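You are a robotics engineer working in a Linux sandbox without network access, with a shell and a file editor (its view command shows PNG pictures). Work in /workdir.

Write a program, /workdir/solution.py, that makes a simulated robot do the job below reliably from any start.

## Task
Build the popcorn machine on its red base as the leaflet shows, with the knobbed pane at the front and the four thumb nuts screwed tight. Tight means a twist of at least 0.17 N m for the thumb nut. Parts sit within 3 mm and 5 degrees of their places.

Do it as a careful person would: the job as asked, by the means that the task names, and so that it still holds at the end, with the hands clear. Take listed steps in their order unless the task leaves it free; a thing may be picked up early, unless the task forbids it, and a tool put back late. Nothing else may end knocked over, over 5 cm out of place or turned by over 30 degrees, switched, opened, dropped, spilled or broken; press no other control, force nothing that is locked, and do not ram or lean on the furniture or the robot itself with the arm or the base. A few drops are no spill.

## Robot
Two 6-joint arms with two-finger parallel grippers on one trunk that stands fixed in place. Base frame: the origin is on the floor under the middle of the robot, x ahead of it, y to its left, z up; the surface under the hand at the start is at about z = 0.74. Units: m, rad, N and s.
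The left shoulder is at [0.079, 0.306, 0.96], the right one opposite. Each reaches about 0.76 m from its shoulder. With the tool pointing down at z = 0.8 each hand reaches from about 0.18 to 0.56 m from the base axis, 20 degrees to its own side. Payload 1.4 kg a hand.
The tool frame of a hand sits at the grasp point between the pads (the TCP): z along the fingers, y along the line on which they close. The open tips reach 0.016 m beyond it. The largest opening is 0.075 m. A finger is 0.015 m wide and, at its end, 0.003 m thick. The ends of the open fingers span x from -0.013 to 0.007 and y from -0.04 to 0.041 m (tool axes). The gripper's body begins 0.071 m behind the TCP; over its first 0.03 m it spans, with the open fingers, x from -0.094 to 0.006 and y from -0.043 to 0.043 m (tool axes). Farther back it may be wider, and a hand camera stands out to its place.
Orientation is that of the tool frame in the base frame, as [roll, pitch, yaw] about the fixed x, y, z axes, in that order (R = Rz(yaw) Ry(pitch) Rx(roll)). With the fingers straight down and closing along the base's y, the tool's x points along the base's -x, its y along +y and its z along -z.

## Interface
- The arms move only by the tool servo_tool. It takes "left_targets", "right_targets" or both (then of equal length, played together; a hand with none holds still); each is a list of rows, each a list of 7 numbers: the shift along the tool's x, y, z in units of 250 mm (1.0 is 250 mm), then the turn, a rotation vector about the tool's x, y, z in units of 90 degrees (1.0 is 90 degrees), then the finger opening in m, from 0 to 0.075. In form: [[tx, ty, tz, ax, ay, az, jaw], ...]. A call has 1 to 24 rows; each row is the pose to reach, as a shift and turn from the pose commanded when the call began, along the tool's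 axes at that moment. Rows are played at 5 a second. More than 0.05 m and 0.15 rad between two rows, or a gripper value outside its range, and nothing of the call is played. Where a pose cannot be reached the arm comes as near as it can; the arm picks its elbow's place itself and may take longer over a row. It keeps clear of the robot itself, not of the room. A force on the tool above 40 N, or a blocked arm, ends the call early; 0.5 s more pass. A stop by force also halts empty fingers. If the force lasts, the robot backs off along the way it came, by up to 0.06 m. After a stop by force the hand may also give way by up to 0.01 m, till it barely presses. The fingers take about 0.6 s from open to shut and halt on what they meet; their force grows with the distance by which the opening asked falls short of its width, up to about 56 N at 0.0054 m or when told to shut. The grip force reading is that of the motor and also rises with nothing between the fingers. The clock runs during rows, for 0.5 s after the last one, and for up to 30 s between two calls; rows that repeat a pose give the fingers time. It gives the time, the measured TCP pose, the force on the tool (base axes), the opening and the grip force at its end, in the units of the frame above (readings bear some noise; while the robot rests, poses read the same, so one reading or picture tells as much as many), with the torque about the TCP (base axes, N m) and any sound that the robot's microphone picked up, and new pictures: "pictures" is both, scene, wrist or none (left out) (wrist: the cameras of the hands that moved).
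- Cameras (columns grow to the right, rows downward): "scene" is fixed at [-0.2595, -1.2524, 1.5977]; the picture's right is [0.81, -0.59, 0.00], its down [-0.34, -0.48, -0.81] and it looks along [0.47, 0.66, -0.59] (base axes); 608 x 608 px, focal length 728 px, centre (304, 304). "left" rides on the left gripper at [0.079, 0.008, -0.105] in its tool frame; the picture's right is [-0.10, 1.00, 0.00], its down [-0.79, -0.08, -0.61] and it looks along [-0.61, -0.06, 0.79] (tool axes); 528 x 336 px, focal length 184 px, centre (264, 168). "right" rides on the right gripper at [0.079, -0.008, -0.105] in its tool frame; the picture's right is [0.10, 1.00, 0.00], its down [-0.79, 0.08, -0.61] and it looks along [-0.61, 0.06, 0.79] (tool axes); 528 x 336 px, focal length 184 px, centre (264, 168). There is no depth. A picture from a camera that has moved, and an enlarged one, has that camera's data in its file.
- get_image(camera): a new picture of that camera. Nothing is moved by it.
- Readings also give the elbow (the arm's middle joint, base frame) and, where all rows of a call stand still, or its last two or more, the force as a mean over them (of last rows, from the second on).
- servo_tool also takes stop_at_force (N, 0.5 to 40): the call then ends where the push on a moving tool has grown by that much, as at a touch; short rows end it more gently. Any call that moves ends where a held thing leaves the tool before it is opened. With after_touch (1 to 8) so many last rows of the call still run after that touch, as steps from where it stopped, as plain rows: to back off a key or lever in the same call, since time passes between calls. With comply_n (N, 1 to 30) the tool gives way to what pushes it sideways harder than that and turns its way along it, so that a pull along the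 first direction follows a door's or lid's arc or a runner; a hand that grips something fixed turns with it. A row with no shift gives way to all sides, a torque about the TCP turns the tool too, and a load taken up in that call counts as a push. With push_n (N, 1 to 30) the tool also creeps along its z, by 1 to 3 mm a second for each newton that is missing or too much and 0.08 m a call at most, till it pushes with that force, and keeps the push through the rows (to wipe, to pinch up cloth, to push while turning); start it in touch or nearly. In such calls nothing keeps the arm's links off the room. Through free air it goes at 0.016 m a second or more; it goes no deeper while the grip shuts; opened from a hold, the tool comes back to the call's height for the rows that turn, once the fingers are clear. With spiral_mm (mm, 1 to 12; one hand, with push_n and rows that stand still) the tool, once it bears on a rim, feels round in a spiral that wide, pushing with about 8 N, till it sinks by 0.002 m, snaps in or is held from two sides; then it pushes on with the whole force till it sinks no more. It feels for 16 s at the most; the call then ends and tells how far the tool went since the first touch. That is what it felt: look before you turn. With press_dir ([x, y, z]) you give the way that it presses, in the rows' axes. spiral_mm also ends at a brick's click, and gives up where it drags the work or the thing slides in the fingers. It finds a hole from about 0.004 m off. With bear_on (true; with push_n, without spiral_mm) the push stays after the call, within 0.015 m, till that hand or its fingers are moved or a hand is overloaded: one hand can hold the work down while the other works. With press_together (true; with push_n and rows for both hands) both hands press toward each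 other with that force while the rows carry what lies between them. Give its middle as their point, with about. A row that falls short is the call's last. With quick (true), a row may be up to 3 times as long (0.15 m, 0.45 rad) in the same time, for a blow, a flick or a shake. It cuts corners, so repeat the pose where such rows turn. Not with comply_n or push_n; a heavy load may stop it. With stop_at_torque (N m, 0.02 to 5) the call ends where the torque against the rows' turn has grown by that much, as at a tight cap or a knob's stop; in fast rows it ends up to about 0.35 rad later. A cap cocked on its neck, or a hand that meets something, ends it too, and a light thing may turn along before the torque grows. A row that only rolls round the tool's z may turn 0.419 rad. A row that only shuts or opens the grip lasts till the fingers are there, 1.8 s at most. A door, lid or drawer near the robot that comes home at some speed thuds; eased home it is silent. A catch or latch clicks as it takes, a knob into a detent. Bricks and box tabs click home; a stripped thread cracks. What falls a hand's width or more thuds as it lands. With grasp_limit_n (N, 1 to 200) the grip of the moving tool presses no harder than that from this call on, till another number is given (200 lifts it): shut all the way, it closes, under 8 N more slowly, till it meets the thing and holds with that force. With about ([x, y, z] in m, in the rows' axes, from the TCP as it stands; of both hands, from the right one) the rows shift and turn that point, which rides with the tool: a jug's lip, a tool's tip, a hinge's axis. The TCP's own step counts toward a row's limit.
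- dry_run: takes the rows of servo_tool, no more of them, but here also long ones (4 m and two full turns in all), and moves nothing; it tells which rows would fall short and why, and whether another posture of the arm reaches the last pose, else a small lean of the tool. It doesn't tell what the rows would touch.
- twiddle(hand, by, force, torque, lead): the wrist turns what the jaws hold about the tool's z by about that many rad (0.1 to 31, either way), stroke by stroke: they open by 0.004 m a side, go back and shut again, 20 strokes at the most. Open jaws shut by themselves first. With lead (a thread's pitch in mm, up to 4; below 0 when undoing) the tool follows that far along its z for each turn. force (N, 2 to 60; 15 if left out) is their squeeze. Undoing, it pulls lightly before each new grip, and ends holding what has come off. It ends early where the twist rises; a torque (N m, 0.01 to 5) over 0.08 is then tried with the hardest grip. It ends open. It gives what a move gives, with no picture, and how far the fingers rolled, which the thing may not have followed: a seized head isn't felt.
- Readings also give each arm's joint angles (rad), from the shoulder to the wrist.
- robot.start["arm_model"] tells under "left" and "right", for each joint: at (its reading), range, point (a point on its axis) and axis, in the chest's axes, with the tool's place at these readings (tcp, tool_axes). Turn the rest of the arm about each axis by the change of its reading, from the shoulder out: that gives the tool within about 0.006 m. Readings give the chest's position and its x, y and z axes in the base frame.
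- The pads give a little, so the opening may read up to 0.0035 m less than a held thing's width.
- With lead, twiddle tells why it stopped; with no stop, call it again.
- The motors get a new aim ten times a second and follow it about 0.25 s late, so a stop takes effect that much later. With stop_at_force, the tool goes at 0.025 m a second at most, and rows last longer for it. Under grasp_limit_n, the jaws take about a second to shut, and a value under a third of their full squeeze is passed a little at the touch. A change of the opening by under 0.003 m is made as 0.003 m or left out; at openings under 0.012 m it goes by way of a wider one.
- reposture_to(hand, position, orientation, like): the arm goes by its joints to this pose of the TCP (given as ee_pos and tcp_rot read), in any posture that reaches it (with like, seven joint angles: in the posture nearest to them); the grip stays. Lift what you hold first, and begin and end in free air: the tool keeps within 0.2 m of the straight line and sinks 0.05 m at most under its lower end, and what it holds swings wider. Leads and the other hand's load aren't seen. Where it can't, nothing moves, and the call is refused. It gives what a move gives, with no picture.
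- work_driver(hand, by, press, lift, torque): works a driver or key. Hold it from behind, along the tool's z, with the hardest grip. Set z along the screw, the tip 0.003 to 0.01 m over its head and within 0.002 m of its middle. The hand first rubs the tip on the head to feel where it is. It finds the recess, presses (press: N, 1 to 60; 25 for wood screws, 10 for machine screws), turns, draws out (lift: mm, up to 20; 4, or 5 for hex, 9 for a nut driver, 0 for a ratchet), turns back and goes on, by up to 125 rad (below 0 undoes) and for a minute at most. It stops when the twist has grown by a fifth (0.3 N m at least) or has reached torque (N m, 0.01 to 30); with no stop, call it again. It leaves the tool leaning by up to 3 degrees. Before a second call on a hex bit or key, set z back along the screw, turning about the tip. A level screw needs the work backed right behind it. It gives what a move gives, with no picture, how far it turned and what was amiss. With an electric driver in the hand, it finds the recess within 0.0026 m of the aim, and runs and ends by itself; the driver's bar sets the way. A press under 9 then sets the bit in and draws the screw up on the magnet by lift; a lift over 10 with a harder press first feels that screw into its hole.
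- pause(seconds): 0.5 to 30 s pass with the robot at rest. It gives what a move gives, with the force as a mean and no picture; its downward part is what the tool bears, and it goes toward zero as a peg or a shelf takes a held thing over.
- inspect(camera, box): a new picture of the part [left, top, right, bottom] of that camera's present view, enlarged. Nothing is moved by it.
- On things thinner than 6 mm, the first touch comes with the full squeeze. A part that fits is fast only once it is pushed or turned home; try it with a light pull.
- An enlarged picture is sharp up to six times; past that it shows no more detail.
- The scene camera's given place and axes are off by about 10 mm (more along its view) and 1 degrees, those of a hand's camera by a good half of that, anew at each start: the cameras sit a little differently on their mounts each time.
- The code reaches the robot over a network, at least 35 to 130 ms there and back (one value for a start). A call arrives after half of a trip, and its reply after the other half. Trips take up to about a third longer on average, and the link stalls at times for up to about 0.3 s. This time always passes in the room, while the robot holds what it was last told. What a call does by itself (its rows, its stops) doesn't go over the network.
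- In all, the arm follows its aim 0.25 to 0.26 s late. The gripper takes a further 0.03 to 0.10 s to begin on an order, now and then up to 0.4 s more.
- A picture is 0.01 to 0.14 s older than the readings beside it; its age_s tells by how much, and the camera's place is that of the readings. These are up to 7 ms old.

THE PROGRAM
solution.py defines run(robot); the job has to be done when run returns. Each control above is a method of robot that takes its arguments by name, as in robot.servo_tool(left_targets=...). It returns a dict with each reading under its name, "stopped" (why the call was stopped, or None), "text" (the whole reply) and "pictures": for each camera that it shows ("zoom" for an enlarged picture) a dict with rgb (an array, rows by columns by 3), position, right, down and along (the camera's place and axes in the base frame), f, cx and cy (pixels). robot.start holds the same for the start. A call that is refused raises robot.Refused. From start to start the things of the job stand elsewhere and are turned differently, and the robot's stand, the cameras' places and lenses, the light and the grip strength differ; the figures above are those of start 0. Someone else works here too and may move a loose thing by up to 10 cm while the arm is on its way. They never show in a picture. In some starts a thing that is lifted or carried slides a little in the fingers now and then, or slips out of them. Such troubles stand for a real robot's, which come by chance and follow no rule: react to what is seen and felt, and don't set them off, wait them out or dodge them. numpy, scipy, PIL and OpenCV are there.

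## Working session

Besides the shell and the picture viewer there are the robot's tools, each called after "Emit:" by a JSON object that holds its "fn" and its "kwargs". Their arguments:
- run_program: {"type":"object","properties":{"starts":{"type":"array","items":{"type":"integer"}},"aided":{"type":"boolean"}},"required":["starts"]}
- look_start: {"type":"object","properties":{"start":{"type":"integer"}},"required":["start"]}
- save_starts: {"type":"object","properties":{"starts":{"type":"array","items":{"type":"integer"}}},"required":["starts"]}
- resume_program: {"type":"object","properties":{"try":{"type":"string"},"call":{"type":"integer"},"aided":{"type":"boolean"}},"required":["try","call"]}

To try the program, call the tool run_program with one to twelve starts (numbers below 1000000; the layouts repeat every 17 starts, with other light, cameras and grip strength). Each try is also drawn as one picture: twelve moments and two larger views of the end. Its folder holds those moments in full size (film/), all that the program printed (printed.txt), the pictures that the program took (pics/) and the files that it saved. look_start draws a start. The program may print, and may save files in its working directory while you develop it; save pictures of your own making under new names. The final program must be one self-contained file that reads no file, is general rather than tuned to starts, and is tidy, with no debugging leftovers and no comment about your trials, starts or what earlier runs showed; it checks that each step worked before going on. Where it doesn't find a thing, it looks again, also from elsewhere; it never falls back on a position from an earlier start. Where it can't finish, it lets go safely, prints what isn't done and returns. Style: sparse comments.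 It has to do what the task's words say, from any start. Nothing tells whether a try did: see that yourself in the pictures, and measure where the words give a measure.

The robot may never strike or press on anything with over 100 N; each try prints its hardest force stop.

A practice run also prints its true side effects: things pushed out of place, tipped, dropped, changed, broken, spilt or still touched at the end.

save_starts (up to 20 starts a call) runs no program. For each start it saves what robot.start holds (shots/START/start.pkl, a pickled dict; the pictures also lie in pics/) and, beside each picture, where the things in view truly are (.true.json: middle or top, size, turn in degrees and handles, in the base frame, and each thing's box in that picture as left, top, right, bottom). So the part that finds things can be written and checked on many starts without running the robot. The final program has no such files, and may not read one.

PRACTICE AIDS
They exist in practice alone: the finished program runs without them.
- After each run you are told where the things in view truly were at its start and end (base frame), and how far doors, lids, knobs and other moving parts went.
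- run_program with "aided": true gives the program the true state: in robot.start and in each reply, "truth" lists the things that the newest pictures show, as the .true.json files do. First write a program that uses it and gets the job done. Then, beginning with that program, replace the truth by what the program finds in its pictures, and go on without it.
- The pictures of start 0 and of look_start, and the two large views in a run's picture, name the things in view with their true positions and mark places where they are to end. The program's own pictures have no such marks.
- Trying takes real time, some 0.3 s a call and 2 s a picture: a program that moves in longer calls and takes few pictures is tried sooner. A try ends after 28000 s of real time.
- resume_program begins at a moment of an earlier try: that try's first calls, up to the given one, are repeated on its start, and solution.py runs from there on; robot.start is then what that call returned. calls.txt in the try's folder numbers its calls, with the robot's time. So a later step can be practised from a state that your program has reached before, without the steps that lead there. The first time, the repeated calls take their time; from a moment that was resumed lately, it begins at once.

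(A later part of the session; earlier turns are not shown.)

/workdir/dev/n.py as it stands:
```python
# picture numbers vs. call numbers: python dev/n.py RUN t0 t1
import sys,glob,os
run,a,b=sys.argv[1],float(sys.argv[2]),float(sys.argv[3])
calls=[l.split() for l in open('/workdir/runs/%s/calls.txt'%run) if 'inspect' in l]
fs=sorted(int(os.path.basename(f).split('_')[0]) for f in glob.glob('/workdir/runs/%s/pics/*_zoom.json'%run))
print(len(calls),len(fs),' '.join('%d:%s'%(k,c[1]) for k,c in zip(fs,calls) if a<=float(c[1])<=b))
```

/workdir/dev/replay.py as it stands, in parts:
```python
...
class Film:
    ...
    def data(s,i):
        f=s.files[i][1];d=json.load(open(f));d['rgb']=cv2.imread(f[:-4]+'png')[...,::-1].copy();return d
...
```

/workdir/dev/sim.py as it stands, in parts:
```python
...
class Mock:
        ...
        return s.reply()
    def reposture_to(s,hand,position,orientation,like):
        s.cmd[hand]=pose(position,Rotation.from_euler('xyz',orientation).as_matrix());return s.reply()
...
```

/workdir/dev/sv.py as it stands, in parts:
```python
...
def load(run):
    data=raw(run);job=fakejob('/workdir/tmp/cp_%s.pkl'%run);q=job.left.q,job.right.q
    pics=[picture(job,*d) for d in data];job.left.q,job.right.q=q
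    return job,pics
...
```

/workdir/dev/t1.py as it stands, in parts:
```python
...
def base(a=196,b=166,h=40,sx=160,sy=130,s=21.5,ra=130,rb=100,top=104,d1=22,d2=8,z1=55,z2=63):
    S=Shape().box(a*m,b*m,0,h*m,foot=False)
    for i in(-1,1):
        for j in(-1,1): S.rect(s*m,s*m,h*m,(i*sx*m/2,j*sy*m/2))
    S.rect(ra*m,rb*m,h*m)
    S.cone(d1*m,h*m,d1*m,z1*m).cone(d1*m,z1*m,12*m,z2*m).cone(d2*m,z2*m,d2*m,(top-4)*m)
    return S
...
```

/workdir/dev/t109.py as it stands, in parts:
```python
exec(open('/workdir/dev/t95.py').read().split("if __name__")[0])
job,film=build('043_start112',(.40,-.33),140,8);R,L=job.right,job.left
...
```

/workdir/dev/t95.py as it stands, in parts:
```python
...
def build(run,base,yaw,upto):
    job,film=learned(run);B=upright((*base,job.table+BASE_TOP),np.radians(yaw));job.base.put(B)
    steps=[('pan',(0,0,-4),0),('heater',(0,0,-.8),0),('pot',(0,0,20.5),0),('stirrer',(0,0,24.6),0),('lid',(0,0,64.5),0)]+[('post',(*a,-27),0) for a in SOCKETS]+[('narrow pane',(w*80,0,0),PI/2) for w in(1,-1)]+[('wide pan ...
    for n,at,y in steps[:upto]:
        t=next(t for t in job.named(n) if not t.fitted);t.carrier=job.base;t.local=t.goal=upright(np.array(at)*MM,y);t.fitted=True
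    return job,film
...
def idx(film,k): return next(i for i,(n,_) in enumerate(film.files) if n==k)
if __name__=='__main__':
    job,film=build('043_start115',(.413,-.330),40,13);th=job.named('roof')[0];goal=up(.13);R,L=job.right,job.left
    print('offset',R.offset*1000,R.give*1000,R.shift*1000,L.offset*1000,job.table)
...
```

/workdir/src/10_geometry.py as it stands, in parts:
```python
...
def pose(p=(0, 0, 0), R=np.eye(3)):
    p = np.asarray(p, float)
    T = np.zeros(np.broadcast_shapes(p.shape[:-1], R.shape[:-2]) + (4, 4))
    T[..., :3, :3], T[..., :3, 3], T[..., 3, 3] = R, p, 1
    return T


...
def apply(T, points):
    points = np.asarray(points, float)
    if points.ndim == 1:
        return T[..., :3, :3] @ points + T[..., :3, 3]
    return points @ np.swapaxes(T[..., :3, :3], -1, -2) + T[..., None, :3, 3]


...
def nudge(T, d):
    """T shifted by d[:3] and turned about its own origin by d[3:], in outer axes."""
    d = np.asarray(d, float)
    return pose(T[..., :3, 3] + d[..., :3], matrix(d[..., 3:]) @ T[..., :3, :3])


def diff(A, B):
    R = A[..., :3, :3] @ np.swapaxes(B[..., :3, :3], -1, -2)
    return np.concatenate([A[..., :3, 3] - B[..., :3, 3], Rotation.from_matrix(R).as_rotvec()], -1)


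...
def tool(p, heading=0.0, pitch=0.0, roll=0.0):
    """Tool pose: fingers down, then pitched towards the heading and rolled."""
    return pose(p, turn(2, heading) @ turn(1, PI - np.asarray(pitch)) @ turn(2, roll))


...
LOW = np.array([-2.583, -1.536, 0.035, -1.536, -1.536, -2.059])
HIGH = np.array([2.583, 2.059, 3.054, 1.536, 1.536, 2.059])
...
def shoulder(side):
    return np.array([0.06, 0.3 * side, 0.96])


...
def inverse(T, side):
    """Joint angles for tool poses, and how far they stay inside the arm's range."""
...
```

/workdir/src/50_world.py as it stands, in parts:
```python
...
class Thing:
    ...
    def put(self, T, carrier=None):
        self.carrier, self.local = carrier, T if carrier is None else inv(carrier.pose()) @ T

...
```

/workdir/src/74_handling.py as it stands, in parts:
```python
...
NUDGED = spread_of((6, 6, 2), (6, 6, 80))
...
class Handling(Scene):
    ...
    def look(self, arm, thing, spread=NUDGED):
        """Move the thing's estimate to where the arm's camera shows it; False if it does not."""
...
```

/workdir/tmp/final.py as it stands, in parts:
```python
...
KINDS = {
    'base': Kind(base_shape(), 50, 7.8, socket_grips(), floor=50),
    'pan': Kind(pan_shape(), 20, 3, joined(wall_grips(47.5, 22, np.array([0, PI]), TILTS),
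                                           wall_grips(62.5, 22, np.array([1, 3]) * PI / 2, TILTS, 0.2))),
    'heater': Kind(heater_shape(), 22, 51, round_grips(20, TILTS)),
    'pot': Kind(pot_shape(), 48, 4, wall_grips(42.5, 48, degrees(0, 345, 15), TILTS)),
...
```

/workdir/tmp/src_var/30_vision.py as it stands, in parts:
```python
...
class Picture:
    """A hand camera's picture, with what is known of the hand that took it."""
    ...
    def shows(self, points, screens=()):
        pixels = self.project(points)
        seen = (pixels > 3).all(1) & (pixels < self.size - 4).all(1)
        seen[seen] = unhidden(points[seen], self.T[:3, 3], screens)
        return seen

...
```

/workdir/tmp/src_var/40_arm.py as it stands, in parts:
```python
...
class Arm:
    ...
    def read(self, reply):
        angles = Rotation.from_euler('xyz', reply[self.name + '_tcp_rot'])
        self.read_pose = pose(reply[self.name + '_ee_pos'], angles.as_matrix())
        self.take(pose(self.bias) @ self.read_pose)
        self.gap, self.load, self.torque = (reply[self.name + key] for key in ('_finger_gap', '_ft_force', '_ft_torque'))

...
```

```bash
cd /workdir; cat > dev/t110.py <<'E'
exec(open('/workdir/dev/t95.py').read().split("if __name__")[0])
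job,film=build('043_start115',(.4145,-.3335),40.4,13);R,L=job.right,job.left;B=job.base.pose();rng=np.random.default_rng(1)
R.q=inverse(tool(shoulder(-1) + (0.12, -0.2, 0.1), -1.03, 0.5), -1)[0]
n=0
for i,(k,f) in enumerate(film.files):
    if not 1000<k<1300: continue
    d=json.load(open(f))
    if d['position'][1]<-.2 and d['position'][0]<.36: continue
    q=film.pose(L,i)
    if (q<LOW).any() or (q>HIGH).any(): continue
    L.q=q;pic=Picture(film.data(i),L)
    if pic.shows(apply(B,job.base.shape.hull)).mean()<.9 or n>7: continue
    n+=1;out=[]
    for j in range(3):
        job.base.put(nudge(B,np.r_[rng.normal(0,.007,2),0,0,0,rng.normal(0,.02)]));film.i=i;ok=job.look(L,job.base,NUDGED);out.append((ok,'%.2f'%OVER[-1][4],diff(job.base.pose(),B)[[0,1,2,5]]*1000))
    job.base.put(B);print(k,out)
E
timeout 100 python dev/t110.py; grep -v "^   " tmp/sim_a.txt; grep TROUBLE tmp/sim_a.txt | head; grep -v "^   " tmp/sim_b.txt; grep TROUBLE tmp/sim_b.txt | head -5
```

```text
0 pan cpu 2 sim 57 pics 21 calls 29
1 heater cpu 2 sim 54 pics 21 calls 26
2 pot cpu 3 sim 52 pics 21 calls 26
3 stirrer cpu 3 sim 51 pics 21 calls 26
4 lid cpu 3 sim 51 pics 21 calls 25
5 post cpu 3 sim 68 pics 21 calls 30
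6 post cpu 6 sim 96 pics 25 calls 48
7 post cpu 5 sim 102 pics 25 calls 48
0 pan cpu 2 sim 45 pics 16 calls 22
1 heater cpu 2 sim 40 pics 16 calls 20
2 pot cpu 1 sim 41 pics 16 calls 22
3 stirrer cpu 1 sim 39 pics 16 calls 21
4 lid cpu 2 sim 39 pics 16 calls 19
5 post cpu 3 sim 86 pics 20 calls 44
6 post cpu 4 sim 88 pics 20 calls 42
7 post cpu 4 sim 84 pics 20 calls 43
8 post cpu 7 sim 91 pics 20 calls 44
9 narrow pane cpu 5 sim 65 pics 21 calls 32
```

```bash
cd /workdir; sed -i 's/1000<k<1300/850<k<1300/; s/\.mean()<\.9 or n>7/.mean()<.7 or n>9/; s/if d\[.position.\]\[1\]<-.2 and d\[.position.\]\[0\]<.36: continue/if d["position"][1]<-.25 or i%2: continue/' dev/t110.py; timeout 100 python dev/t110.py; sleep 45; grep -v "^   " tmp/sim_a.txt | tail -n +9; grep TROUBLE tmp/sim_a.txt | head -3; grep -v "^   " tmp/sim_b.txt | tail -n +11 | head -12; grep TROUBLE tmp/sim_b.txt | head -3
```

```text
851 [(True, '0.84', array([ 0.2, -1.7,  1.1,  0. ])), (True, '0.75', array([ 0.2, -1.7,  1.1, -1.6])), (True, '0.81', array([ 0.2, -1.9,  1. , -0.6]))]
865 [(True, '0.86', array([ 0.5, -1.9,  1. ,  1. ])), (True, '0.77', array([ 0.4, -2.1,  0.7,  0.6])), (True, '0.82', array([ 0.5, -1.9,  1. ,  1.2]))]
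1121 [(True, '0.76', array([ 1.1, -2.2,  2.3,  9.3])), (True, '0.79', array([ 0.9, -2.1,  1.9, 15. ])), (True, '0.58', array([ 1.2, -2.3,  2.1,  8.7]))]
1127 [(True, '0.76', array([ 1.2, -2.5,  1.6, 12.7])), (True, '0.76', array([ 1.2, -1.7,  2.8,  7.2])), (True, '0.69', array([ 0.8, -3.5,  1.7,  5.2]))]
1132 [(True, '0.69', array([ 1.3, -2. ,  2.3,  8.7])), (True, '0.75', array([ 1.3, -2. ,  2.3,  7.7])), (True, '0.76', array([ 1.3, -2. ,  2.3,  8.3]))]
1141 [(True, '0.86', array([ 1.3, -1.9,  2.5,  9.6])), (True, '0.82', array([ 1.2, -2. ,  2.2, 11.6])), (True, '0.77', array([ 1.2, -1.8,  2.6,  8.3]))]
1153 [(True, '0.79', array([ 1.4, -1.3,  2.7,  7.9])), (True, '0.72', array([ 1.4, -1.3,  2.8,  7.7])), (True, '0.86', array([ 1.4, -1.5,  2.4,  8.8]))]
8 post cpu 7 sim 100 pics 25 calls 49
9 narrow pane cpu 11 sim 79 pics 22 calls 38
10 narrow pane cpu 2 sim 79 pics 22 calls 36
11 wide pane cpu 5 sim 104 pics 23 calls 53
12 knobbed pane cpu 3 sim 73 pics 22 calls 36
13 roof cpu 2 sim 64 pics 21 calls 30
14 nut cpu 3 sim 123 pics 25 calls 56
15 nut cpu 4 sim 133 pics 25 calls 63
16 nut cpu 3 sim 129 pics 25 calls 59
17 nut cpu 3 sim 134 pics 25 calls 61
18 cup cpu 3 sim 62 pics 21 calls 30
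19 sign cpu 2 sim 63 pics 22 calls 30
10 narrow pane cpu 5 sim 97 pics 22 calls 50
11 wide pane cpu 6 sim 122 pics 23 calls 62
12 knobbed pane cpu 7 sim 129 pics 23 calls 64
13 roof cpu 2 sim 79 pics 20 calls 38
Traceback (most recent call last):
  File "/workdir/dev/sim.py", line 69, in <module>
  File "/workdir/src/80_job.py", line 195, in step
ValueError: min() iterable argument is empty
```

```bash
cd /workdir; rm -rf src_bak20; cp -r src src_bak20; python final.py; cp solution.py tmp/final_046.py; python -m pyflakes solution.py 2>/dev/null; python -c "import ast,sys;ast.parse(open('solution.py').read());exec(open('solution.py').read());print('ok',len(KINDS['post'].grips))"; diff tmp/final_043.py solution.py | head -150; rm -rf runs/043_start11[6-9]/pics runs/043_start12[1-3]/pics; df -h /workdir | tail -1
```

```text
lines 2500 longest 157
dev names ['seen']
unused defs []
unused globals []
unused attributes []
ok 564
164a165,170
> def foldback(q, side):
>     """Above 0 where the wrist comes near the shoulder's axis or the hand points up: there the angles of a pose are in doubt."""
>     wrist = frames(q, side)[4][..., :3, 3] - shoulder(side)
>     return np.maximum(1 - (wrist[..., 0] * np.cos(q[..., 0]) + wrist[..., 1] * np.sin(q[..., 0])) / 0.11, 1 - q[..., 1:4].sum(-1))
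> 
> 
285c291
< BASE_TOP = 0.05
---
> BASE_TOP, RACK_TOP = 0.05, 0.026
360a367,374
> @functools.cache
> def frame_shape():
>     shape = base_shape()
>     for at in SOCKETS:
>         shape.add(post_shape(), pose(np.r_[at, -27] * MM))
>     return shape
> 
> 
895c909
<         at_ends = self.clearance(arm, ends, jaw, load=load)
---
>         at_ends, folded = self.clearance(arm, ends, jaw, load=load), max(foldback(ends, arm.side).max() + 0.1, 0)
906c920
<                 blocked = np.flatnonzero(self.clearance(arm, q, jaw, load=load) < need)
---
>                 blocked = np.flatnonzero((self.clearance(arm, q, jaw, load=load) < need) | (foldback(q, arm.side) > folded))
1098a1113
>         low = outline.hull[:, 2].min()
1100,1101c1115,1116
<             lift = next((lift for lift in lifts if self.vacant(T, 0.008 + 0.02 * long + lift, others)), None)
<             if len(found) < 5 * turns and lift is not None:
---
>             lift = next((lift for lift in lifts if self.vacant(T, low + 0.008 + 0.02 * long + lift, others)), None)
>             if len(found) < 5 * turns and lift is not None and (low < 0.01 or not self.vacant(T, low - 0.01, others)):
1109c1124,1125
<         found += [self.find(thing.kind, TUMBLED, thing, fall, hints, avoid) for fall in thing.kind.falls]
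---
>         falls = thing.kind.falls + [pose(RACK_TOP * Z) @ fall for fall in thing.kind.falls if thing.name == 'post']
>         found += [self.find(thing.kind, TUMBLED, thing, fall, hints, avoid) for fall in falls]
1189c1205
<     """Grips across a standing post, and shallow ones for a post that lies on the table."""
---
>     """Grips across a standing post, and shallow ones, either way round, for a post that lies on the table."""
1190a1207
>     across, dear = flat_grips([(0, 0, z, 2.5) for z in range(40, 150, 15)], degrees(70, 130, 15), headings)
1192c1209,1210
<                             flat_grips([(0, 0, z, 2.5) for z in (15, 35)], degrees(70, 130, 15), headings))
---
>                             flat_grips([(0, 0, z, 2.5) for z in (15, 35)], degrees(70, 130, 15), headings),
>                             (across @ upright((0, 0, 0), PI), dear))
1473,1474c1491,1492
<     def match(self, views, prior, spread, others=(), least=0.38):
<         """The best fit near the prior, or else near other poses; None if the pictures do not show the thing."""
---
>     def match(self, views, prior, spread, others=(), least=0.38, plain=1.0):
>         """The best fit near the prior, or else near other poses; None if it scores too low, or under plain in the wrong colours."""
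1480c1498
<             if worth > bar and found[1] > least and colour_match(views[0], found[0]) > 0.1:
---
>             if worth > bar and found[1] > least and (found[1] > plain or colour_match(views[0], found[0]) > 0.1):
1987,1988c2005,2009
<                 found = self.match(self.views(body.shape, pictures, body), expected, spread,
<                                    slips(thing) if body is self.right.held and body not in shown else ())
---
>                 # The roof hides most of the base, and seen from the side it mirrors the light.
>                 framed = body is self.base and thing.name == 'roof'
>                 found = self.match(self.views(frame_shape() if framed else body.shape, pictures, body, *self.mates * framed), expected, spread,
>                                    slips(thing) if body is self.right.held and body not in shown else (),
>                                    plain=0.55 if body.name == 'roof' and body.fitted else 1)
2019a2041,2048
>     def review(self):
>         """Forget what failed attempts have made of the machine's pose, and look at the whole base again."""
>         self.base.put(self.base.standing(self.base.pose(), self.table))
>         for mate in self.mates:
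>             mate.local = mate.goal
>         self.view(self.left, self.base, self.base.points()[::6], 0.26)
>         self.look(self.left, self.base, NUDGED)
> 
2022a2052,2054
>         wary = thing.kind.passable or self.doubt > 0.3
>         if self.doubt > 0.3:
>             self.review()
2024c2056
<         height = next((h for h in (0.055, 0.04) if thing.kind.passable and np.isfinite(self.awkwardness(up(h) @ rim))), 0.025)
---
>         height = next((h for h in (0.055, 0.04) if wary and np.isfinite(self.awkwardness(up(h) @ rim))), 0.025)
2030c2062
<         if thing.kind.passable:
---
>         if wary:
2314c2346
<             arm.sag = arm.sag * bool(arm.held)
---
>             arm.sag = 0 * arm.sag
2316c2348
<                 if self.clearance(arm, arm.q, arm.gap, load=arm.held and (arm.held, arm.held.local))[0] > 0.012:
---
>                 if self.clearance(arm, arm.q, arm.gap, load=arm.held and (arm.held, arm.held.local))[0] > (0.018 if arm.held else 0.012):
/dev/vda        252G  5.7G   76G   7% /
```

Emit:
{"fn": "run_program", "kwargs": {"starts": [124,125,126,127,128,129,130,131,132,133,134,135]}}

```text
start 124: the program ran to its end; ended at 3247 s after 1900 calls; force stops 0; side effects: none; picture: runs/046_start124/film.png
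truly, at the start (base frame, m): popcorn machine base middle [0.529, -0.129, 0.792], turned -83.0 degrees; steel pan middle [0.342, -0.491, 0.75], turned -92.0 degrees; heater ring middle [0.318, -0.335, 0.751], turned 104.0 degrees; popping pot middle [0.635, -0.299, 0.764], turned -178.0 degrees; brass stirrer middle [0.285, -0.148, 0.757], turned -4.0 degrees; popping pot lid middle [0.468, -0.312, 0.755], turned -93.0 degrees; corner post middle [0.39, 0.255, 0.833], turned -90.0 degrees; corner post middle [0.45, 0.255, 0.833], turned -90.0 degrees; corner post middle [0.51, 0.255, 0.833], turned -90.0 degrees; corner post middle [0.57, 0.255, 0.833], turned -90.0 degrees; wide pane middle [0.58, 0.1, 0.809], turned -90.0 degrees; narrow pane middle [0.53, 0.1, 0.809], turned -90.0 degrees; narrow pane middle [0.48, 0.1, 0.809], turned -90.0 degrees; serving pane middle [0.424, 0.1, 0.809], turned -90.0 degrees; machine roof middle [0.562, -0.518, 0.754], turned -64.0 degrees; popcorn sign middle [0.38, 0.1, 0.784], turned -90.0 degrees
truly, at the end (base frame, m): popcorn machine base middle [0.412, -0.155, 0.792], turned -115.0 degrees; steel pan middle [0.415, -0.156, 0.796], turned -116.0 degrees; heater ring middle [0.415, -0.156, 0.8], turned 126.0 degrees; popping pot middle [0.414, -0.156, 0.835], turned 169.0 degrees; brass stirrer middle [0.422, -0.16, 0.832], turned -23.0 degrees; popping pot lid middle [0.413, -0.156, 0.868], turned -101.0 degrees; corner post middle [0.39, -0.056, 0.849], turned -116.0 degrees; corner post middle [0.439, -0.256, 0.849], turned 154.0 degrees; corner post middle [0.322, -0.201, 0.849], turned 153.0 degrees; corner post middle [0.508, -0.112, 0.849], turned -117.0 degrees; wide pane middle [0.473, -0.184, 0.854],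 turned -115.0 degrees; narrow pane middle [0.381, -0.228, 0.854], turned 155.0 degrees; narrow pane middle [0.449, -0.084, 0.854], turned 155.0 degrees; serving pane middle [0.351, -0.126, 0.854], turned -115.0 degrees; machine roof middle [0.415, -0.156, 0.934], turned -116.0 degrees; popcorn sign middle [0.405, -0.151, 0.964], turned -116.0 degrees
Setback: the stirrer is not where it was
Setback: the stirrer is not where it was
Setback: the post is not where it was
The popcorn machine is built.

start 125: the program ran to its end; ended at 3014 s after 1668 calls; force stops 0; side effects: none; picture: runs/046_start125/film.png
truly, at the start (base frame, m): popcorn machine base middle [0.515, -0.104, 0.792], turned -92.0 degrees; steel pan middle [0.324, -0.539, 0.75], turned -106.0 degrees; heater ring middle [0.292, -0.371, 0.751], turned -111.0 degrees; popping pot middle [0.547, -0.319, 0.764], turned 93.0 degrees; brass stirrer middle [0.297, -0.248, 0.757], turned -103.0 degrees; popping pot lid middle [0.427, -0.282, 0.755], turned -74.0 degrees; corner post middle [0.39, 0.255, 0.833], turned -90.0 degrees; corner post middle [0.45, 0.255, 0.833], turned -90.0 degrees; corner post middle [0.51, 0.255, 0.833], turned -90.0 degrees; corner post middle [0.57, 0.255, 0.833], turned -90.0 degrees; wide pane middle [0.58, 0.1, 0.809], turned -90.0 degrees; narrow pane middle [0.53, 0.1, 0.809], turned -90.0 degrees; narrow pane middle [0.48, 0.1, 0.809], turned -90.0 degrees; serving pane middle [0.424, 0.1, 0.809], turned -90.0 degrees; machine roof middle [0.547, -0.558, 0.754], turned -57.0 degrees; popcorn sign middle [0.38, 0.1, 0.784], turned -90.0 degrees
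truly, at the end (base frame, m): popcorn machine base middle [0.408, -0.36, 0.792], turned -144.0 degrees; steel pan middle [0.41, -0.362, 0.796], turned 36.0 degrees; popping pot middle [0.411, -0.363, 0.835], turned 67.0 degrees; brass stirrer middle [0.402, -0.364, 0.832], turned -167.0 degrees; popping pot lid middle [0.411, -0.363, 0.868], turned -97.0 degrees; corner post middle [0.513, -0.368, 0.849], turned 125.0 degrees; corner post middle [0.436, -0.263, 0.849], turned -145.0 degrees; corner post middle [0.384, -0.462, 0.849], turned 125.0 degrees; corner post middle [0.307, -0.357, 0.849], turned 125.0 degrees; wide pane middle [0.448, -0.415, 0.854], turned -144.0 degrees; narrow pane middle [0.345, -0.409, 0.854], turned 127.0 degrees; narrow pane middle [0.474, -0.315, 0.854], turned 127.0 degrees; serving pane middle [0.367, -0.305, 0.854], turned -144.0 degrees; machine roof middle [0.409, -0.361, 0.934], turned -144.0 degrees; popcorn sign middle [0.403, -0.352, 0.964], turned -144.0 degrees; kernel cup middle [0.432, -0.39, 0.931], turned 12.0 degrees
The popcorn machine is built.

start 126: the program ran to its end; ended at 1105 s after 695 calls; force stops 0; side effects: none; picture: runs/046_start126/film.png
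truly, at the start (base frame, m): popcorn machine base middle [0.574, -0.171, 0.792], turned -108.0 degrees; steel pan middle [0.383, -0.592, 0.75], turned 5.0 degrees; heater ring middle [0.351, -0.47, 0.751], turned -53.0 degrees; popping pot middle [0.685, -0.371, 0.764], turned -122.0 degrees; brass stirrer middle [0.353, -0.232, 0.757], turned 79.0 degrees; popping pot lid middle [0.488, -0.381, 0.755], turned -95.0 degrees; corner post middle [0.44, 0.205, 0.833], turned -90.0 degrees; corner post middle [0.5, 0.205, 0.833], turned -90.0 degrees; corner post middle [0.56, 0.205, 0.833], turned -90.0 degrees; corner post middle [0.62, 0.205, 0.833], turned -90.0 degrees; wide pane middle [0.63, 0.05, 0.809], turned -90.0 degrees; narrow pane middle [0.58, 0.05, 0.809], turned -90.0 degrees; narrow pane middle [0.53, 0.05, 0.809], turned -90.0 degrees; serving pane middle [0.474, 0.05, 0.809], turned -90.0 degrees; machine roof middle [0.618, -0.587, 0.754], turned 108.0 degrees; popcorn sign middle [0.43, 0.05, 0.784], turned -90.0 degrees
truly, at the end (base frame, m): popcorn machine base middle [0.574, -0.171, 0.792], turned -108.0 degrees; steel pan middle [0.576, -0.171, 0.796], turned 72.0 degrees; heater ring middle [0.577, -0.173, 0.8], turned -13.0 degrees; popping pot middle [0.662, -0.295, 0.787], turned -108.0 degrees; brass stirrer middle [0.353, -0.232, 0.757], turned 79.0 degrees; popping pot lid middle [0.488, -0.381, 0.755], turned -95.0 degrees; corner post middle [0.44, 0.205, 0.833], turned -90.0 degrees; corner post middle [0.5, 0.205, 0.833], turned -90.0 degrees; corner post middle [0.56, 0.205, 0.833], turned -90.0 degrees; corner post middle [0.62, 0.205, 0.833], turned -90.0 degrees; wide pane middle [0.63, 0.05, 0.809], turned -90.0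 degrees; narrow pane middle [0.58, 0.05, 0.809], turned -90.0 degrees; narrow pane middle [0.53, 0.05, 0.809], turned -90.0 degrees; serving pane middle [0.474, 0.05, 0.809], turned -90.0 degrees; machine roof middle [0.618, -0.587, 0.754], turned 108.0 degrees; popcorn sign middle [0.43, 0.05, 0.784], turned -90.0 degrees
Setback: the pot is not where it was
Setback: the pot is not where it was
Setback: the pot is not where it was
Setback: the pot is not where it was
Setback: the pot is not where it was
Setback: the pot is not where it was
Setback: the pot is not where it was
Setback: the pot was not found again
Setback: the pot could not be brought within reach
Setback: the pot could not be brought within reach
Setback: the pot could not be brought within reach
Setback: the pot could not be brought within reach
Stopped: the pot could not be brought within reach
Not done: sign, knobbed pane, narrow pane, narrow pane, wide pane, post, post, post, post, roof, lid, pot, cup, stirrer, nut, nut, nut, nut

start 127: the program ran to its end; ended at 3099 s after 1777 calls; force stops 0; side effects: none; picture: runs/046_start127/film.png
truly, at the start (base frame, m): popcorn machine base middle [0.461, -0.157, 0.792], turned -95.0 degrees; steel pan middle [0.316, -0.551, 0.75], turned 26.0 degrees; heater ring middle [0.293, -0.421, 0.751], turned -131.0 degrees; popping pot middle [0.621, -0.37, 0.764], turned -101.0 degrees; brass stirrer middle [0.297, -0.337, 0.757], turned 87.0 degrees; popping pot lid middle [0.46, -0.372, 0.755], turned -64.0 degrees; corner post middle [0.39, 0.205, 0.833], turned -90.0 degrees; corner post middle [0.45, 0.205, 0.833], turned -90.0 degrees; corner post middle [0.51, 0.205, 0.833], turned -90.0 degrees; corner post middle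 [0.57, 0.205, 0.833], turned -90.0 degrees; wide pane middle [0.58, 0.05, 0.809], turned -90.0 degrees; narrow pane middle [0.53, 0.05, 0.809], turned -90.0 degrees; narrow pane middle [0.48, 0.05, 0.809], turned -90.0 degrees; serving pane middle [0.424, 0.05, 0.809], turned -90.0 degrees; machine roof middle [0.521, -0.605, 0.754], turned 77.0 degrees; popcorn sign middle [0.38, 0.05, 0.784], turned -90.0 degrees
truly, at the end (base frame, m): popcorn machine base middle [0.41, -0.326, 0.792], turned -141.0 degrees; steel pan middle [0.411, -0.328, 0.796], turned 39.0 degrees; popping pot middle [0.412, -0.329, 0.835], turned -130.0 degrees; popping pot lid middle [0.413, -0.33, 0.868], turned -70.0 degrees; corner post middle [0.515, -0.329, 0.849], turned -142.0 degrees; corner post middle [0.433, -0.228, 0.849], turned -143.0 degrees; corner post middle [0.39, -0.429, 0.849], turned 128.0 degrees; corner post middle [0.309, -0.329, 0.849], turned 128.0 degrees; wide pane middle [0.453, -0.379, 0.854], turned -140.0 degrees; narrow pane middle [0.35, -0.379, 0.854], turned 129.0 degrees; narrow pane middle [0.474, -0.278, 0.854], turned 129.0 degrees; serving pane middle [0.367, -0.273, 0.854], turned -141.0 degrees; machine roof middle [0.412, -0.329, 0.934], turned -141.0 degrees; popcorn sign middle [0.406, -0.321, 0.964], turned -141.0 degrees; kernel cup middle [0.434, -0.356, 0.931], turned 54.0 degrees; thumb nut middle [0.309, -0.329, 0.936], turned -3.0 degrees
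The popcorn machine is built.

start 128: the program ran to its end; ended at 2943 s after 1637 calls; force stops 0; side effects: none; picture: runs/046_start128/film.png
truly, at the start (base frame, m): popcorn machine base middle [0.46, -0.162, 0.792], turned -87.0 degrees; steel pan middle [0.33, -0.543, 0.75], turned -21.0 degrees; heater ring middle [0.284, -0.401, 0.751], turned -80.0 degrees; popping pot middle [0.651, -0.191, 0.764], turned 141.0 degrees; brass stirrer middle [0.307, -0.312, 0.757], turned 45.0 degrees; popping pot lid middle [0.425, -0.346, 0.755], turned -90.0 degrees; corner post middle [0.39, 0.205, 0.833], turned -90.0 degrees; corner post middle [0.45, 0.205, 0.833], turned -90.0 degrees; corner post middle [0.51, 0.205, 0.833], turned -90.0 degrees; corner post middle [0.57, 0.205, 0.833], turned -90.0 degrees; wide pane middle [0.58, 0.05, 0.809], turned -90.0 degrees; narrow pane middle [0.53, 0.05, 0.809], turned -90.0 degrees; narrow pane middle [0.48, 0.05, 0.809], turned -90.0 degrees; serving pane middle [0.424, 0.05, 0.809], turned -90.0 degrees; machine roof middle [0.556, -0.542, 0.754], turned -69.0 degrees; popcorn sign middle [0.38, 0.05, 0.784], turned -90.0 degrees
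truly, at the end (base frame, m): popcorn machine base middle [0.417, -0.277, 0.792], turned -135.0 degrees; steel pan middle [0.419, -0.278, 0.796], turned 45.0 degrees; popping pot middle [0.419, -0.28, 0.835], turned 77.0 degrees; popping pot lid middle [0.42, -0.28, 0.868], turned -104.0 degrees; corner post middle [0.521, -0.269, 0.849], turned -136.0 degrees; corner post middle [0.43, -0.177, 0.849], turned -135.0 degrees; corner post middle [0.408, -0.381, 0.849], turned 133.0 degrees; corner post middle [0.316, -0.289, 0.849], turned -137.0 degrees; wide pane middle [0.464, -0.326, 0.854], turned -135.0 degrees; narrow pane middle [0.362, -0.335, 0.854], turned 135.0 degrees; narrow pane middle [0.476, -0.223, 0.854], turned 135.0 degrees; serving pane middle [0.369, -0.228, 0.854], turned -135.0 degrees; machine roof middle [0.419, -0.28, 0.934], turned -135.0 degrees; popcorn sign middle [0.413, -0.272, 0.964], turned -135.0 degrees; kernel cup middle [0.444, -0.305, 0.931], turned -134.0 degrees; thumb nut middle [0.316, -0.289, 0.936], turned -4.0 degrees
The popcorn machine is built.

start 129: the program ran to its end; ended at 3082 s after 1728 calls; force stops 0; side effects: none; picture: runs/046_start129/film.png
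truly, at the start (base frame, m): popcorn machine base middle [0.474, -0.117, 0.792], turned -91.0 degrees; steel pan middle [0.339, -0.581, 0.75], turned -117.0 degrees; heater ring middle [0.296, -0.354, 0.751], turned 156.0 degrees; popping pot middle [0.575, -0.336, 0.764], turned -34.0 degrees; brass stirrer middle [0.653, -0.116, 0.757], turned 52.0 degrees; popping pot lid middle [0.441, -0.345, 0.755], turned -83.0 degrees; corner post middle [0.39, 0.255, 0.833], turned -90.0 degrees; corner post middle [0.45, 0.255, 0.833], turned -90.0 degrees; corner post middle [0.51, 0.255, 0.833], turned -90.0 degrees; corner post middle [0.57, 0.255, 0.833], turned -90.0 degrees; wide pane middle [0.58, 0.1, 0.809], turned -90.0 degrees; narrow pane middle [0.53, 0.1, 0.809], turned -90.0 degrees; narrow pane middle [0.48, 0.1, 0.809], turned -90.0 degrees; serving pane middle [0.424, 0.1, 0.809], turned -90.0 degrees; machine roof middle [0.577, -0.572, 0.754], turned 104.0 degrees; popcorn sign middle [0.38, 0.1, 0.784], turned -90.0 degrees
truly, at the end (base frame, m): popcorn machine base middle [0.394, -0.363, 0.792], turned -147.0 degrees; steel pan middle [0.395, -0.364, 0.796], turned 33.0 degrees; popping pot middle [0.396, -0.366, 0.835], turned -65.0 degrees; brass stirrer middle [0.4, -0.372, 0.832], turned -54.0 degrees; popping pot lid middle [0.397, -0.366, 0.868], turned -96.0 degrees; corner post middle [0.498, -0.375, 0.849], turned -147.0 degrees; corner post middle [0.426, -0.267, 0.849], turned -147.0 degrees; corner post middle [0.364, -0.463, 0.849], turned 122.0 degrees; corner post middle [0.293, -0.355, 0.849], turned 122.0 degrees; wide pane middle [0.431, -0.419, 0.854], turned -146.0 degrees; narrow pane middle [0.328, -0.41, 0.854],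 turned 124.0 degrees; narrow pane middle [0.462, -0.321, 0.854], turned 123.0 degrees; serving pane middle [0.357, -0.306, 0.854], turned -147.0 degrees; machine roof middle [0.396, -0.365, 0.934], turned -146.0 degrees; popcorn sign middle [0.39, -0.357, 0.964], turned -147.0 degrees; kernel cup middle [0.417, -0.395, 0.931], turned -15.0 degrees
The popcorn machine is built.

start 130: the program ran to its end; ended at 3284 s after 1904 calls; force stops 0; side effects: none; picture: runs/046_start130/film.png
truly, at the start (base frame, m): popcorn machine base middle [0.514, -0.107, 0.792], turned -93.0 degrees; steel pan middle [0.381, -0.529, 0.75], turned 104.0 degrees; heater ring middle [0.369, -0.36, 0.751], turned 92.0 degrees; popping pot middle [0.635, -0.365, 0.764], turned -20.0 degrees; brass stirrer middle [0.359, -0.25, 0.757], turned -88.0 degrees; popping pot lid middle [0.464, -0.371, 0.755], turned 84.0 degrees; corner post middle [0.44, 0.255, 0.833], turned -90.0 degrees; corner post middle [0.5, 0.255, 0.833], turned -90.0 degrees; corner post middle [0.56, 0.255, 0.833], turned -90.0 degrees; corner post middle [0.62, 0.255, 0.833], turned -90.0 degrees; wide pane middle [0.63, 0.1, 0.809], turned -90.0 degrees; narrow pane middle [0.58, 0.1, 0.809], turned -90.0 degrees; narrow pane middle [0.53, 0.1, 0.809], turned -90.0 degrees; serving pane middle [0.474, 0.1, 0.809], turned -90.0 degrees; machine roof middle [0.584, -0.548, 0.754], turned 0.0 degrees; popcorn sign middle [0.43, 0.1, 0.784], turned -90.0 degrees
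truly, at the end (base frame, m): popcorn machine base middle [0.396, -0.42, 0.792], turned -56.0 degrees; steel pan middle [0.397, -0.418, 0.796], turned -56.0 degrees; popping pot middle [0.398, -0.418, 0.835], turned 40.0 degrees; popping pot lid middle [0.398, -0.418, 0.868], turned 135.0 degrees; corner post middle [0.497, -0.448, 0.849], turned 123.0 degrees; corner post middle [0.389, -0.521, 0.849], turned 123.0 degrees; corner post middle [0.408, -0.316, 0.849], turned -147.0 degrees; corner post middle [0.3, -0.388, 0.849], turned 122.0 degrees; wide pane middle [0.452, -0.382, 0.854], turned 124.0 degrees; narrow pane middle [0.353, -0.352, 0.854], turned -146.0 degrees; narrow pane middle [0.443, -0.485, 0.854], turned -146.0 degrees; serving pane middle [0.339, -0.458, 0.854], turned -56.0 degrees; machine roof middle [0.397, -0.418, 0.934], turned -56.0 degrees; popcorn sign middle [0.389, -0.423, 0.964], turned -56.0 degrees; kernel cup middle [0.426, -0.397, 0.931], turned -73.0 degrees; thumb nut middle [0.3, -0.388, 0.936], turned -11.0 degrees
Setback: the lid is not where it was
Setback: the left arm is held back
Setback: the right arm is held back
The popcorn machine is built.

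start 131: the program ran to its end; ended at 712 s after 443 calls; force stops 1, the hardest at 44 N; side effects: none; picture: runs/046_start131/film.png
truly, at the start (base frame, m): popcorn machine base middle [0.577, -0.175, 0.792], turned -75.0 degrees; steel pan middle [0.387, -0.547, 0.75], turned -127.0 degrees; heater ring middle [0.366, -0.096, 0.751], turned 161.0 degrees; popping pot middle [0.642, -0.387, 0.764], turned -58.0 degrees; brass stirrer middle [0.348, -0.388, 0.757], turned -27.0 degrees; popping pot lid middle [0.45, -0.371, 0.755], turned -91.0 degrees; corner post middle [0.44, 0.205, 0.833], turned -90.0 degrees; corner post middle [0.5, 0.205, 0.833], turned -90.0 degrees; corner post middle [0.56, 0.205, 0.833], turned -90.0 degrees; corner post middle [0.62, 0.205, 0.833], turned -90.0 degrees; wide pane middle [0.63, 0.05, 0.809], turned -90.0 degrees; narrow pane middle [0.58, 0.05, 0.809], turned -90.0 degrees; narrow pane middle [0.53, 0.05, 0.809], turned -90.0 degrees; serving pane middle [0.474, 0.05, 0.809], turned -90.0 degrees; machine roof middle [0.6, -0.586, 0.754], turned 10.0 degrees; popcorn sign middle [0.43, 0.05, 0.784], turned -90.0 degrees
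truly, at the end (base frame, m): popcorn machine base middle [0.577, -0.175, 0.792], turned -75.0 degrees; steel pan middle [0.43, -0.665, 0.75], turned -151.0 degrees; heater ring middle [0.366, -0.096, 0.751], turned 161.0 degrees; popping pot middle [0.642, -0.387, 0.764], turned -58.0 degrees; brass stirrer middle [0.348, -0.388, 0.757], turned -27.0 degrees; popping pot lid middle [0.45, -0.371, 0.755], turned -91.0 degrees; corner post middle [0.44, 0.205, 0.833], turned -90.0 degrees; corner post middle [0.5, 0.205, 0.833], turned -90.0 degrees; corner post middle [0.56, 0.205, 0.833], turned -90.0 degrees; corner post middle [0.62, 0.205, 0.833], turned -90.0 degrees; wide pane middle [0.63, 0.05, 0.809], turned -90.0 degrees; narrow pane middle [0.58, 0.05, 0.809], turned -90.0 degrees; narrow pane middle [0.53, 0.05, 0.809], turned -90.0 degrees; serving pane middle [0.474, 0.05, 0.809], turned -90.0 degrees; machine roof middle [0.6, -0.586, 0.754], turned 10.0 degrees; popcorn sign middle [0.43, 0.05, 0.784], turned -90.0 degrees
Setback: the right arm is held back
Setback: the right arm is held back
Setback: the pan is not where it was
Setback: the pan is not where it was
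Setback: the pan is not where it was
Setback: the pan is not where it was
Setback: the pan is not where it was
Setback: the pan is not where it was
Setback: the pan is not where it was
Setback: the pan is not where it was
Setback: the pan is not where it was
Setback: the pan is not where it was
Stopped: the pan is not where it was
Setback: the right arm was stopped on its way
Setback: the right arm was stopped on its way
Not done: sign, knobbed pane, narrow pane, narrow pane, wide pane, post, post, post, post, roof, pan, lid, pot, heater, cup, stirrer, nut, nut, nut, nut

start 132: the program ran to its end; ended at 4802 s after 2985 calls; force stops 0; side effects: none; picture: runs/046_start132/film.png
truly, at the start (base frame, m): popcorn machine base middle [0.544, -0.102, 0.792], turned 9.0 degrees; steel pan middle [0.312, -0.499, 0.75], turned -50.0 degrees; heater ring middle [0.32, -0.176, 0.751], turned -118.0 degrees; popping pot middle [0.605, -0.274, 0.764], turned 96.0 degrees; brass stirrer middle [0.307, -0.302, 0.757], turned 28.0 degrees; popping pot lid middle [0.479, -0.295, 0.755], turned -94.0 degrees; corner post middle [0.39, 0.255, 0.833], turned -90.0 degrees; corner post middle [0.45, 0.255, 0.833], turned -90.0 degrees; corner post middle [0.51, 0.255, 0.833], turned -90.0 degrees; corner post middle [0.57, 0.255, 0.833], turned -90.0 degrees; wide pane middle [0.58, 0.1, 0.809], turned -90.0 degrees; narrow pane middle [0.53, 0.1, 0.809], turned -90.0 degrees; narrow pane middle [0.48, 0.1, 0.809], turned -90.0 degrees; serving pane middle [0.424, 0.1, 0.809], turned -90.0 degrees; machine roof middle [0.54, -0.525, 0.754], turned 133.0 degrees; popcorn sign middle [0.38, 0.1, 0.784], turned -90.0 degrees
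truly, at the end (base frame, m): popcorn machine base middle [0.381, -0.34, 0.792], turned 36.0 degrees; steel pan middle [0.379, -0.337, 0.796], turned 37.0 degrees; popping pot middle [0.379, -0.337, 0.835], turned 149.0 degrees; popping pot lid middle [0.379, -0.338, 0.868], turned -44.0 degrees; corner post middle [0.482, -0.342, 0.849], turned -145.0 degrees; corner post middle [0.405, -0.238, 0.849], turned -145.0 degrees; corner post middle [0.353, -0.437, 0.849], turned 125.0 degrees; corner post middle [0.276, -0.333, 0.849], turned 125.0 degrees; wide pane middle [0.341, -0.285, 0.854], turned -144.0 degrees; narrow pane middle [0.315, -0.385, 0.854], turned 127.0 degrees; narrow pane middle [0.443, -0.29, 0.854], turned 126.0 degrees; serving pane middle [0.422, -0.394, 0.854], turned 37.0 degrees; machine roof middle [0.379, -0.338, 0.934], turned 36.0 degrees; popcorn sign middle [0.38, 0.101, 0.784], turned -90.0 degrees; kernel cup middle [0.358, -0.309, 0.931], turned -133.0 degrees; thumb nut middle [0.277, -0.333, 0.936], turned -52.0 degrees
Setback: the knobbed pane could not be held over its place
Setback: the right arm is held back
Setback: the sign is not where it was
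Setback: the sign was not found again
Setback: the sign was not found again
Setback: the sign was not found again
Setback: the sign was not found again
Setback: the sign was not found again
Setback: the sign was not found again
Setback: the sign was not found again
Setback: the sign was not found again
Setback: the sign was not found again
Setback: the sign was not found again
Setback: the sign was not found again
Stopped: the sign was not found again
Not done: sign

start 133: the program ran to its end; ended at 2907 s after 1615 calls; force stops 0; side effects: none; picture: runs/046_start133/film.png
truly, at the start (base frame, m): popcorn machine base middle [0.514, -0.173, 0.792], turned -75.0 degrees; steel pan middle [0.334, -0.637, 0.75], turned -73.0 degrees; heater ring middle [0.309, -0.462, 0.751], turned -2.0 degrees; popping pot middle [0.547, -0.381, 0.764], turned -88.0 degrees; brass stirrer middle [0.317, -0.126, 0.757], turned -84.0 degrees; popping pot lid middle [0.339, -0.335, 0.755], turned -86.0 degrees; corner post middle [0.39, 0.205, 0.833], turned -90.0 degrees; corner post middle [0.45, 0.205, 0.833], turned -90.0 degrees; corner post middle [0.51, 0.205, 0.833], turned -90.0 degrees; corner post middle [0.57, 0.205, 0.833], turned -90.0 degrees; wide pane middle [0.58, 0.05, 0.809], turned -90.0 degrees; narrow pane middle [0.53, 0.05, 0.809], turned -90.0 degrees; narrow pane middle [0.48, 0.05, 0.809], turned -90.0 degrees; serving pane middle [0.424, 0.05, 0.809], turned -90.0 degrees; machine roof middle [0.541, -0.587, 0.754], turned -165.0 degrees; popcorn sign middle [0.38, 0.05, 0.784], turned -90.0 degrees
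truly, at the end (base frame, m): popcorn machine base middle [0.361, -0.433, 0.792], turned -156.0 degrees; steel pan middle [0.363, -0.434, 0.796], turned -156.0 degrees; popping pot middle [0.363, -0.436, 0.835], turned -158.0 degrees; popping pot lid middle [0.363, -0.437, 0.868], turned -139.0 degrees; corner post middle [0.462, -0.463, 0.849], turned 113.0 degrees; corner post middle [0.41, -0.344, 0.849], turned -158.0 degrees; corner post middle [0.315, -0.527, 0.849], turned 112.0 degrees; corner post middle [0.263, -0.408, 0.849], turned 112.0 degrees; wide pane middle [0.389, -0.495, 0.854], turned -156.0 degrees; narrow pane middle [0.29, -0.468, 0.854], turned 114.0 degrees; narrow pane middle [0.436, -0.404, 0.854], turned 114.0 degrees; serving pane middle [0.334, -0.37, 0.854], turned -156.0 degrees; machine roof middle [0.363, -0.436, 0.934], turned -156.0 degrees; popcorn sign middle [0.359, -0.427, 0.964], turned -156.0 degrees; kernel cup middle [0.376, -0.468, 0.931], turned -73.0 degrees; thumb nut middle [0.263, -0.408, 0.936], turned -21.0 degrees
Setback: the pot is not where it was
The popcorn machine is built.

start 134: the program ran to its end; ended at 2938 s after 1680 calls; force stops 0; side effects: none; picture: runs/046_start134/film.png
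truly, at the start (base frame, m): popcorn machine base middle [0.467, -0.21, 0.792], turned -98.0 degrees; steel pan middle [0.313, -0.636, 0.75], turned -149.0 degrees; heater ring middle [0.289, -0.413, 0.751], turned 112.0 degrees; popping pot middle [0.569, -0.392, 0.764], turned -72.0 degrees; brass stirrer middle [0.312, -0.162, 0.757], turned -98.0 degrees; popping pot lid middle [0.427, -0.428, 0.755], turned -56.0 degrees; corner post middle [0.39, 0.155, 0.833], turned -90.0 degrees; corner post middle [0.45, 0.155, 0.833], turned -90.0 degrees; corner post middle [0.51, 0.155, 0.833], turned -90.0 degrees; corner post middle [0.57, 0.155, 0.833], turned -90.0 degrees; wide pane middle [0.58, 0.0, 0.809], turned -90.0 degrees; narrow pane middle [0.53, 0.0, 0.809], turned -90.0 degrees; narrow pane middle [0.48, 0.0, 0.809], turned -90.0 degrees; serving pane middle [0.424, 0.0, 0.809], turned -90.0 degrees; machine roof middle [0.512, -0.616, 0.754], turned -92.0 degrees; popcorn sign middle [0.38, 0.0, 0.784], turned -90.0 degrees
truly, at the end (base frame, m): popcorn machine base middle [0.4, -0.364, 0.792], turned -149.0 degrees; steel pan middle [0.402, -0.365, 0.796], turned -149.0 degrees; popping pot middle [0.402, -0.366, 0.835], turned -108.0 degrees; brass stirrer middle [0.394, -0.367, 0.832], turned -178.0 degrees; popping pot lid middle [0.403, -0.367, 0.868], turned -84.0 degrees; corner post middle [0.504, -0.381, 0.849], turned -151.0 degrees; corner post middle [0.437, -0.269, 0.849], turned -151.0 degrees; corner post middle [0.366, -0.463, 0.849], turned 119.0 degrees; corner post middle [0.3, -0.351, 0.849], turned -151.0 degrees; wide pane middle [0.435, -0.422, 0.854], turned -149.0 degrees; narrow pane middle [0.333, -0.408, 0.854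], turned 121.0 degrees; narrow pane middle [0.471, -0.325, 0.854], turned 121.0 degrees; serving pane middle [0.365, -0.306, 0.854], turned -149.0 degrees; machine roof middle [0.402, -0.367, 0.934], turned -149.0 degrees; popcorn sign middle [0.398, -0.36, 0.964], turned -149.0 degrees; kernel cup middle [0.421, -0.397, 0.931], turned -60.0 degrees
Setback: the nut is not where it was
The popcorn machine is built.

start 135: the program ran to its end; ended at 4571 s after 2669 calls; force stops 0; side effects: none; picture: runs/046_start135/film.png
truly, at the start (base frame, m): popcorn machine base middle [0.477, -0.03, 0.792], turned -90.0 degrees; steel pan middle [0.33, -0.478, 0.75], turned -21.0 degrees; heater ring middle [0.305, -0.109, 0.751], turned -96.0 degrees; popping pot middle [0.649, 0.01, 0.764], turned 24.0 degrees; brass stirrer middle [0.446, -0.325, 0.757], turned -82.0 degrees; popping pot lid middle [0.434, -0.218, 0.755], turned -84.0 degrees; corner post middle [0.39, 0.355, 0.833], turned -90.0 degrees; corner post middle [0.45, 0.355, 0.833], turned -90.0 degrees; corner post middle [0.51, 0.355, 0.833], turned -90.0 degrees; corner post middle [0.57, 0.355, 0.833], turned -90.0 degrees; wide pane middle [0.58, 0.2, 0.809], turned -90.0 degrees; narrow pane middle [0.53, 0.2, 0.809], turned -90.0 degrees; narrow pane middle [0.48, 0.2, 0.809], turned -90.0 degrees; serving pane middle [0.424, 0.2, 0.809], turned -90.0 degrees; machine roof middle [0.541, -0.481, 0.754], turned -13.0 degrees; popcorn sign middle [0.38, 0.2, 0.784], turned -90.0 degrees
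truly, at the end (base frame, m): popcorn machine base middle [0.353, -0.362, 0.792], turned -65.0 degrees; steel pan middle [0.356, -0.359, 0.796], turned 115.0 degrees; heater ring middle [0.356, -0.36, 0.8], turned -81.0 degrees; popping pot middle [0.355, -0.36, 0.835], turned 25.0 degrees; brass stirrer middle [0.356, -0.368, 0.832], turned -88.0 degrees; popping pot lid middle [0.354, -0.361, 0.868], turned -120.0 degrees; corner post middle [0.449, -0.405, 0.849], turned -156.0 degrees; corner post middle [0.381, -0.261, 0.849], turned -155.0 degrees; corner post middle [0.331, -0.461, 0.849], turned 114.0 degrees; corner post middle [0.263, -0.316, 0.849], turned -156.0 degrees; wide pane middle [0.415, -0.333, 0.854], turned 115.0 degrees; narrow pane middle [0.322, -0.288, 0.854], turned -155.0 degrees; narrow pane middle [0.39, -0.433, 0.854], turned -154.0 degrees; serving pane middle [0.292, -0.391, 0.854], turned -65.0 degrees; machine roof middle [0.355, -0.361, 0.934], turned -65.0 degrees; popcorn sign middle [0.346, -0.364, 0.964], turned -65.0 degrees
Setback: the right arm is held back
Setback: the wide pane did not go in
Setback: the knobbed pane is not where it was
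Setback: the knobbed pane could not be held over its place
Setback: the knobbed pane could not be held over its place
Setback: the knobbed pane is not where it was
Setback: the knobbed pane does not sit right
The popcorn machine is built.
```

```bash
cd /workdir; cmp solution.py tmp/final_046.py && echo same; python dev/n.py 046_start131 250 720; python dev/n.py 046_start126 330 1105; python dev/n.py 046_start132 2950 3500
```

```text
same
127 127 231:267.6 232:267.7 233:269.4 234:269.5 249:297.5 262:319.5 271:336.2 272:336.2 273:337.7 274:337.8 284:356.3 293:374.0 294:374.1 296:375.5 297:375.6 307:394.2 316:411.9 317:412.0 318:413.2 319:413.3 329:431.9 339:449.1 340:449.2 341:450.7 342:450.8 351:468.9 359:485.5 360:485.6 361:487.1 363:487.2 372:505.8 382:523.3 383:523.6 384:524.9 385:525.0 395:544.2 404:561.9 405:562.0 406:563.2 407:563.3 417:583.4 425:600.5 426:600.6 427:601.9 428:602.0 437:619.5 447:637.2 448:637.3 449:638.5 450:638.6 459:657.2 469:674.2 470:674.3 471:675.7 472:675.8
245 245 265:339.6 266:339.7 273:354.9 274:355.4 282:369.8 288:382.9 289:382.9 295:399.1 296:399.2 303:416.4 304:419.3 307:424.2 308:424.6 317:442.5 324:455.9 325:456.0 331:468.3 332:468.4 339:481.6 340:482.1 347:494.9 352:505.3 353:505.4 360:520.3 361:520.4 368:537.5 369:538.0 374:551.8 375:552.4 380:561.9 381:562.0 384:564.8 385:564.9 389:568.0 390:568.1 393:570.9 394:571.0 397:574.1 398:574.2 401:577.0 402:577.1 407:585.6 408:585.7 411:588.4 412:588.5 415:591.9 416:592.0 419:594.7 420:594.8 426:606.7 427:607.2 430:610.0 431:610.5 438:624.5 444:635.8 445:635.9 451:652.1 452:652.2 461:669.9 466:677.0 467:677.1 473:689.5 474:689.6 481:703.9 482:704.4 485:708.4 486:709.0 493:721.7 498:732.2 499:732.3 506:747.9 507:748.0 513:764.9 514:765.4 520:778.8 521:779.3 526:789.1 527:789.3 530:792.0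 531:792.1 534:795.2 535:795.3 538:798.1 539:798.2 542:801.4 543:801.5 546:804.2 547:804.3 552:812.6 553:812.8 556:815.5 557:815.6 560:819.0 561:819.1 565:821.8 566:821.9 571:833.8 572:834.3 577:848.7 578:849.3 583:860.1 584:860.2 587:863.0 588:863.1 592:866.3 593:866.4 596:869.2 597:869.3 600:872.4 601:872.5 604:875.3 605:875.4 610:883.7 611:883.8 614:886.6 615:886.7 618:890.0 619:890.1 622:892.9 623:893.0 628:905.3 629:905.8 635:920.3 636:920.8 641:932.4 642:932.6 648:947.8 649:947.9 656:962.9 661:971.5 666:978.6 667:978.7 670:981.5 671:981.5 674:984.7 675:984.8 678:987.5 679:987.6 682:990.8 683:990.9 686:993.6 687:993.7 692:1002.1 693:1002.2 696:1004.9 697:1005.0 700:1008.4 701:1008.5 704:1011.2 705:1011.3 711:1023.3 712:1023.9 717:1037.0 718:1037.1 723:1049.3 724:1049.9 729:1060.6 730:1060.8 736:1071.7 737:1072.3 742:1084.7 743:1084.9 748:1096.8 749:1097.4
986 986 1737:3059.4 1742:3064.6 1747:3071.3 1753:3090.7 1756:3093.6 1757:3093.8 1758:3094.7 1759:3094.8 1761:3097.4 1762:3097.6 1763:3098.4 1764:3098.6 1766:3100.7 1767:3100.9 1768:3102.5 1769:3102.7 1771:3105.4 1772:3105.6 1773:3107.1 1774:3107.3 1883:3383.8 1885:3385.7 1890:3393.2 1895:3407.1 1898:3409.5 1899:3409.6 1900:3410.3 1901:3410.5 1903:3412.7 1904:3412.9 1905:3413.6 1906:3413.8 1908:3415.8 1909:3416.0 1910:3416.7 1911:3416.8 1917:3429.0 1918:3429.1 1919:3429.8 1920:3429.9 1927:3449.5 1945:3481.4 1946:3481.5 1952:3494.6 1953:3494.8
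```

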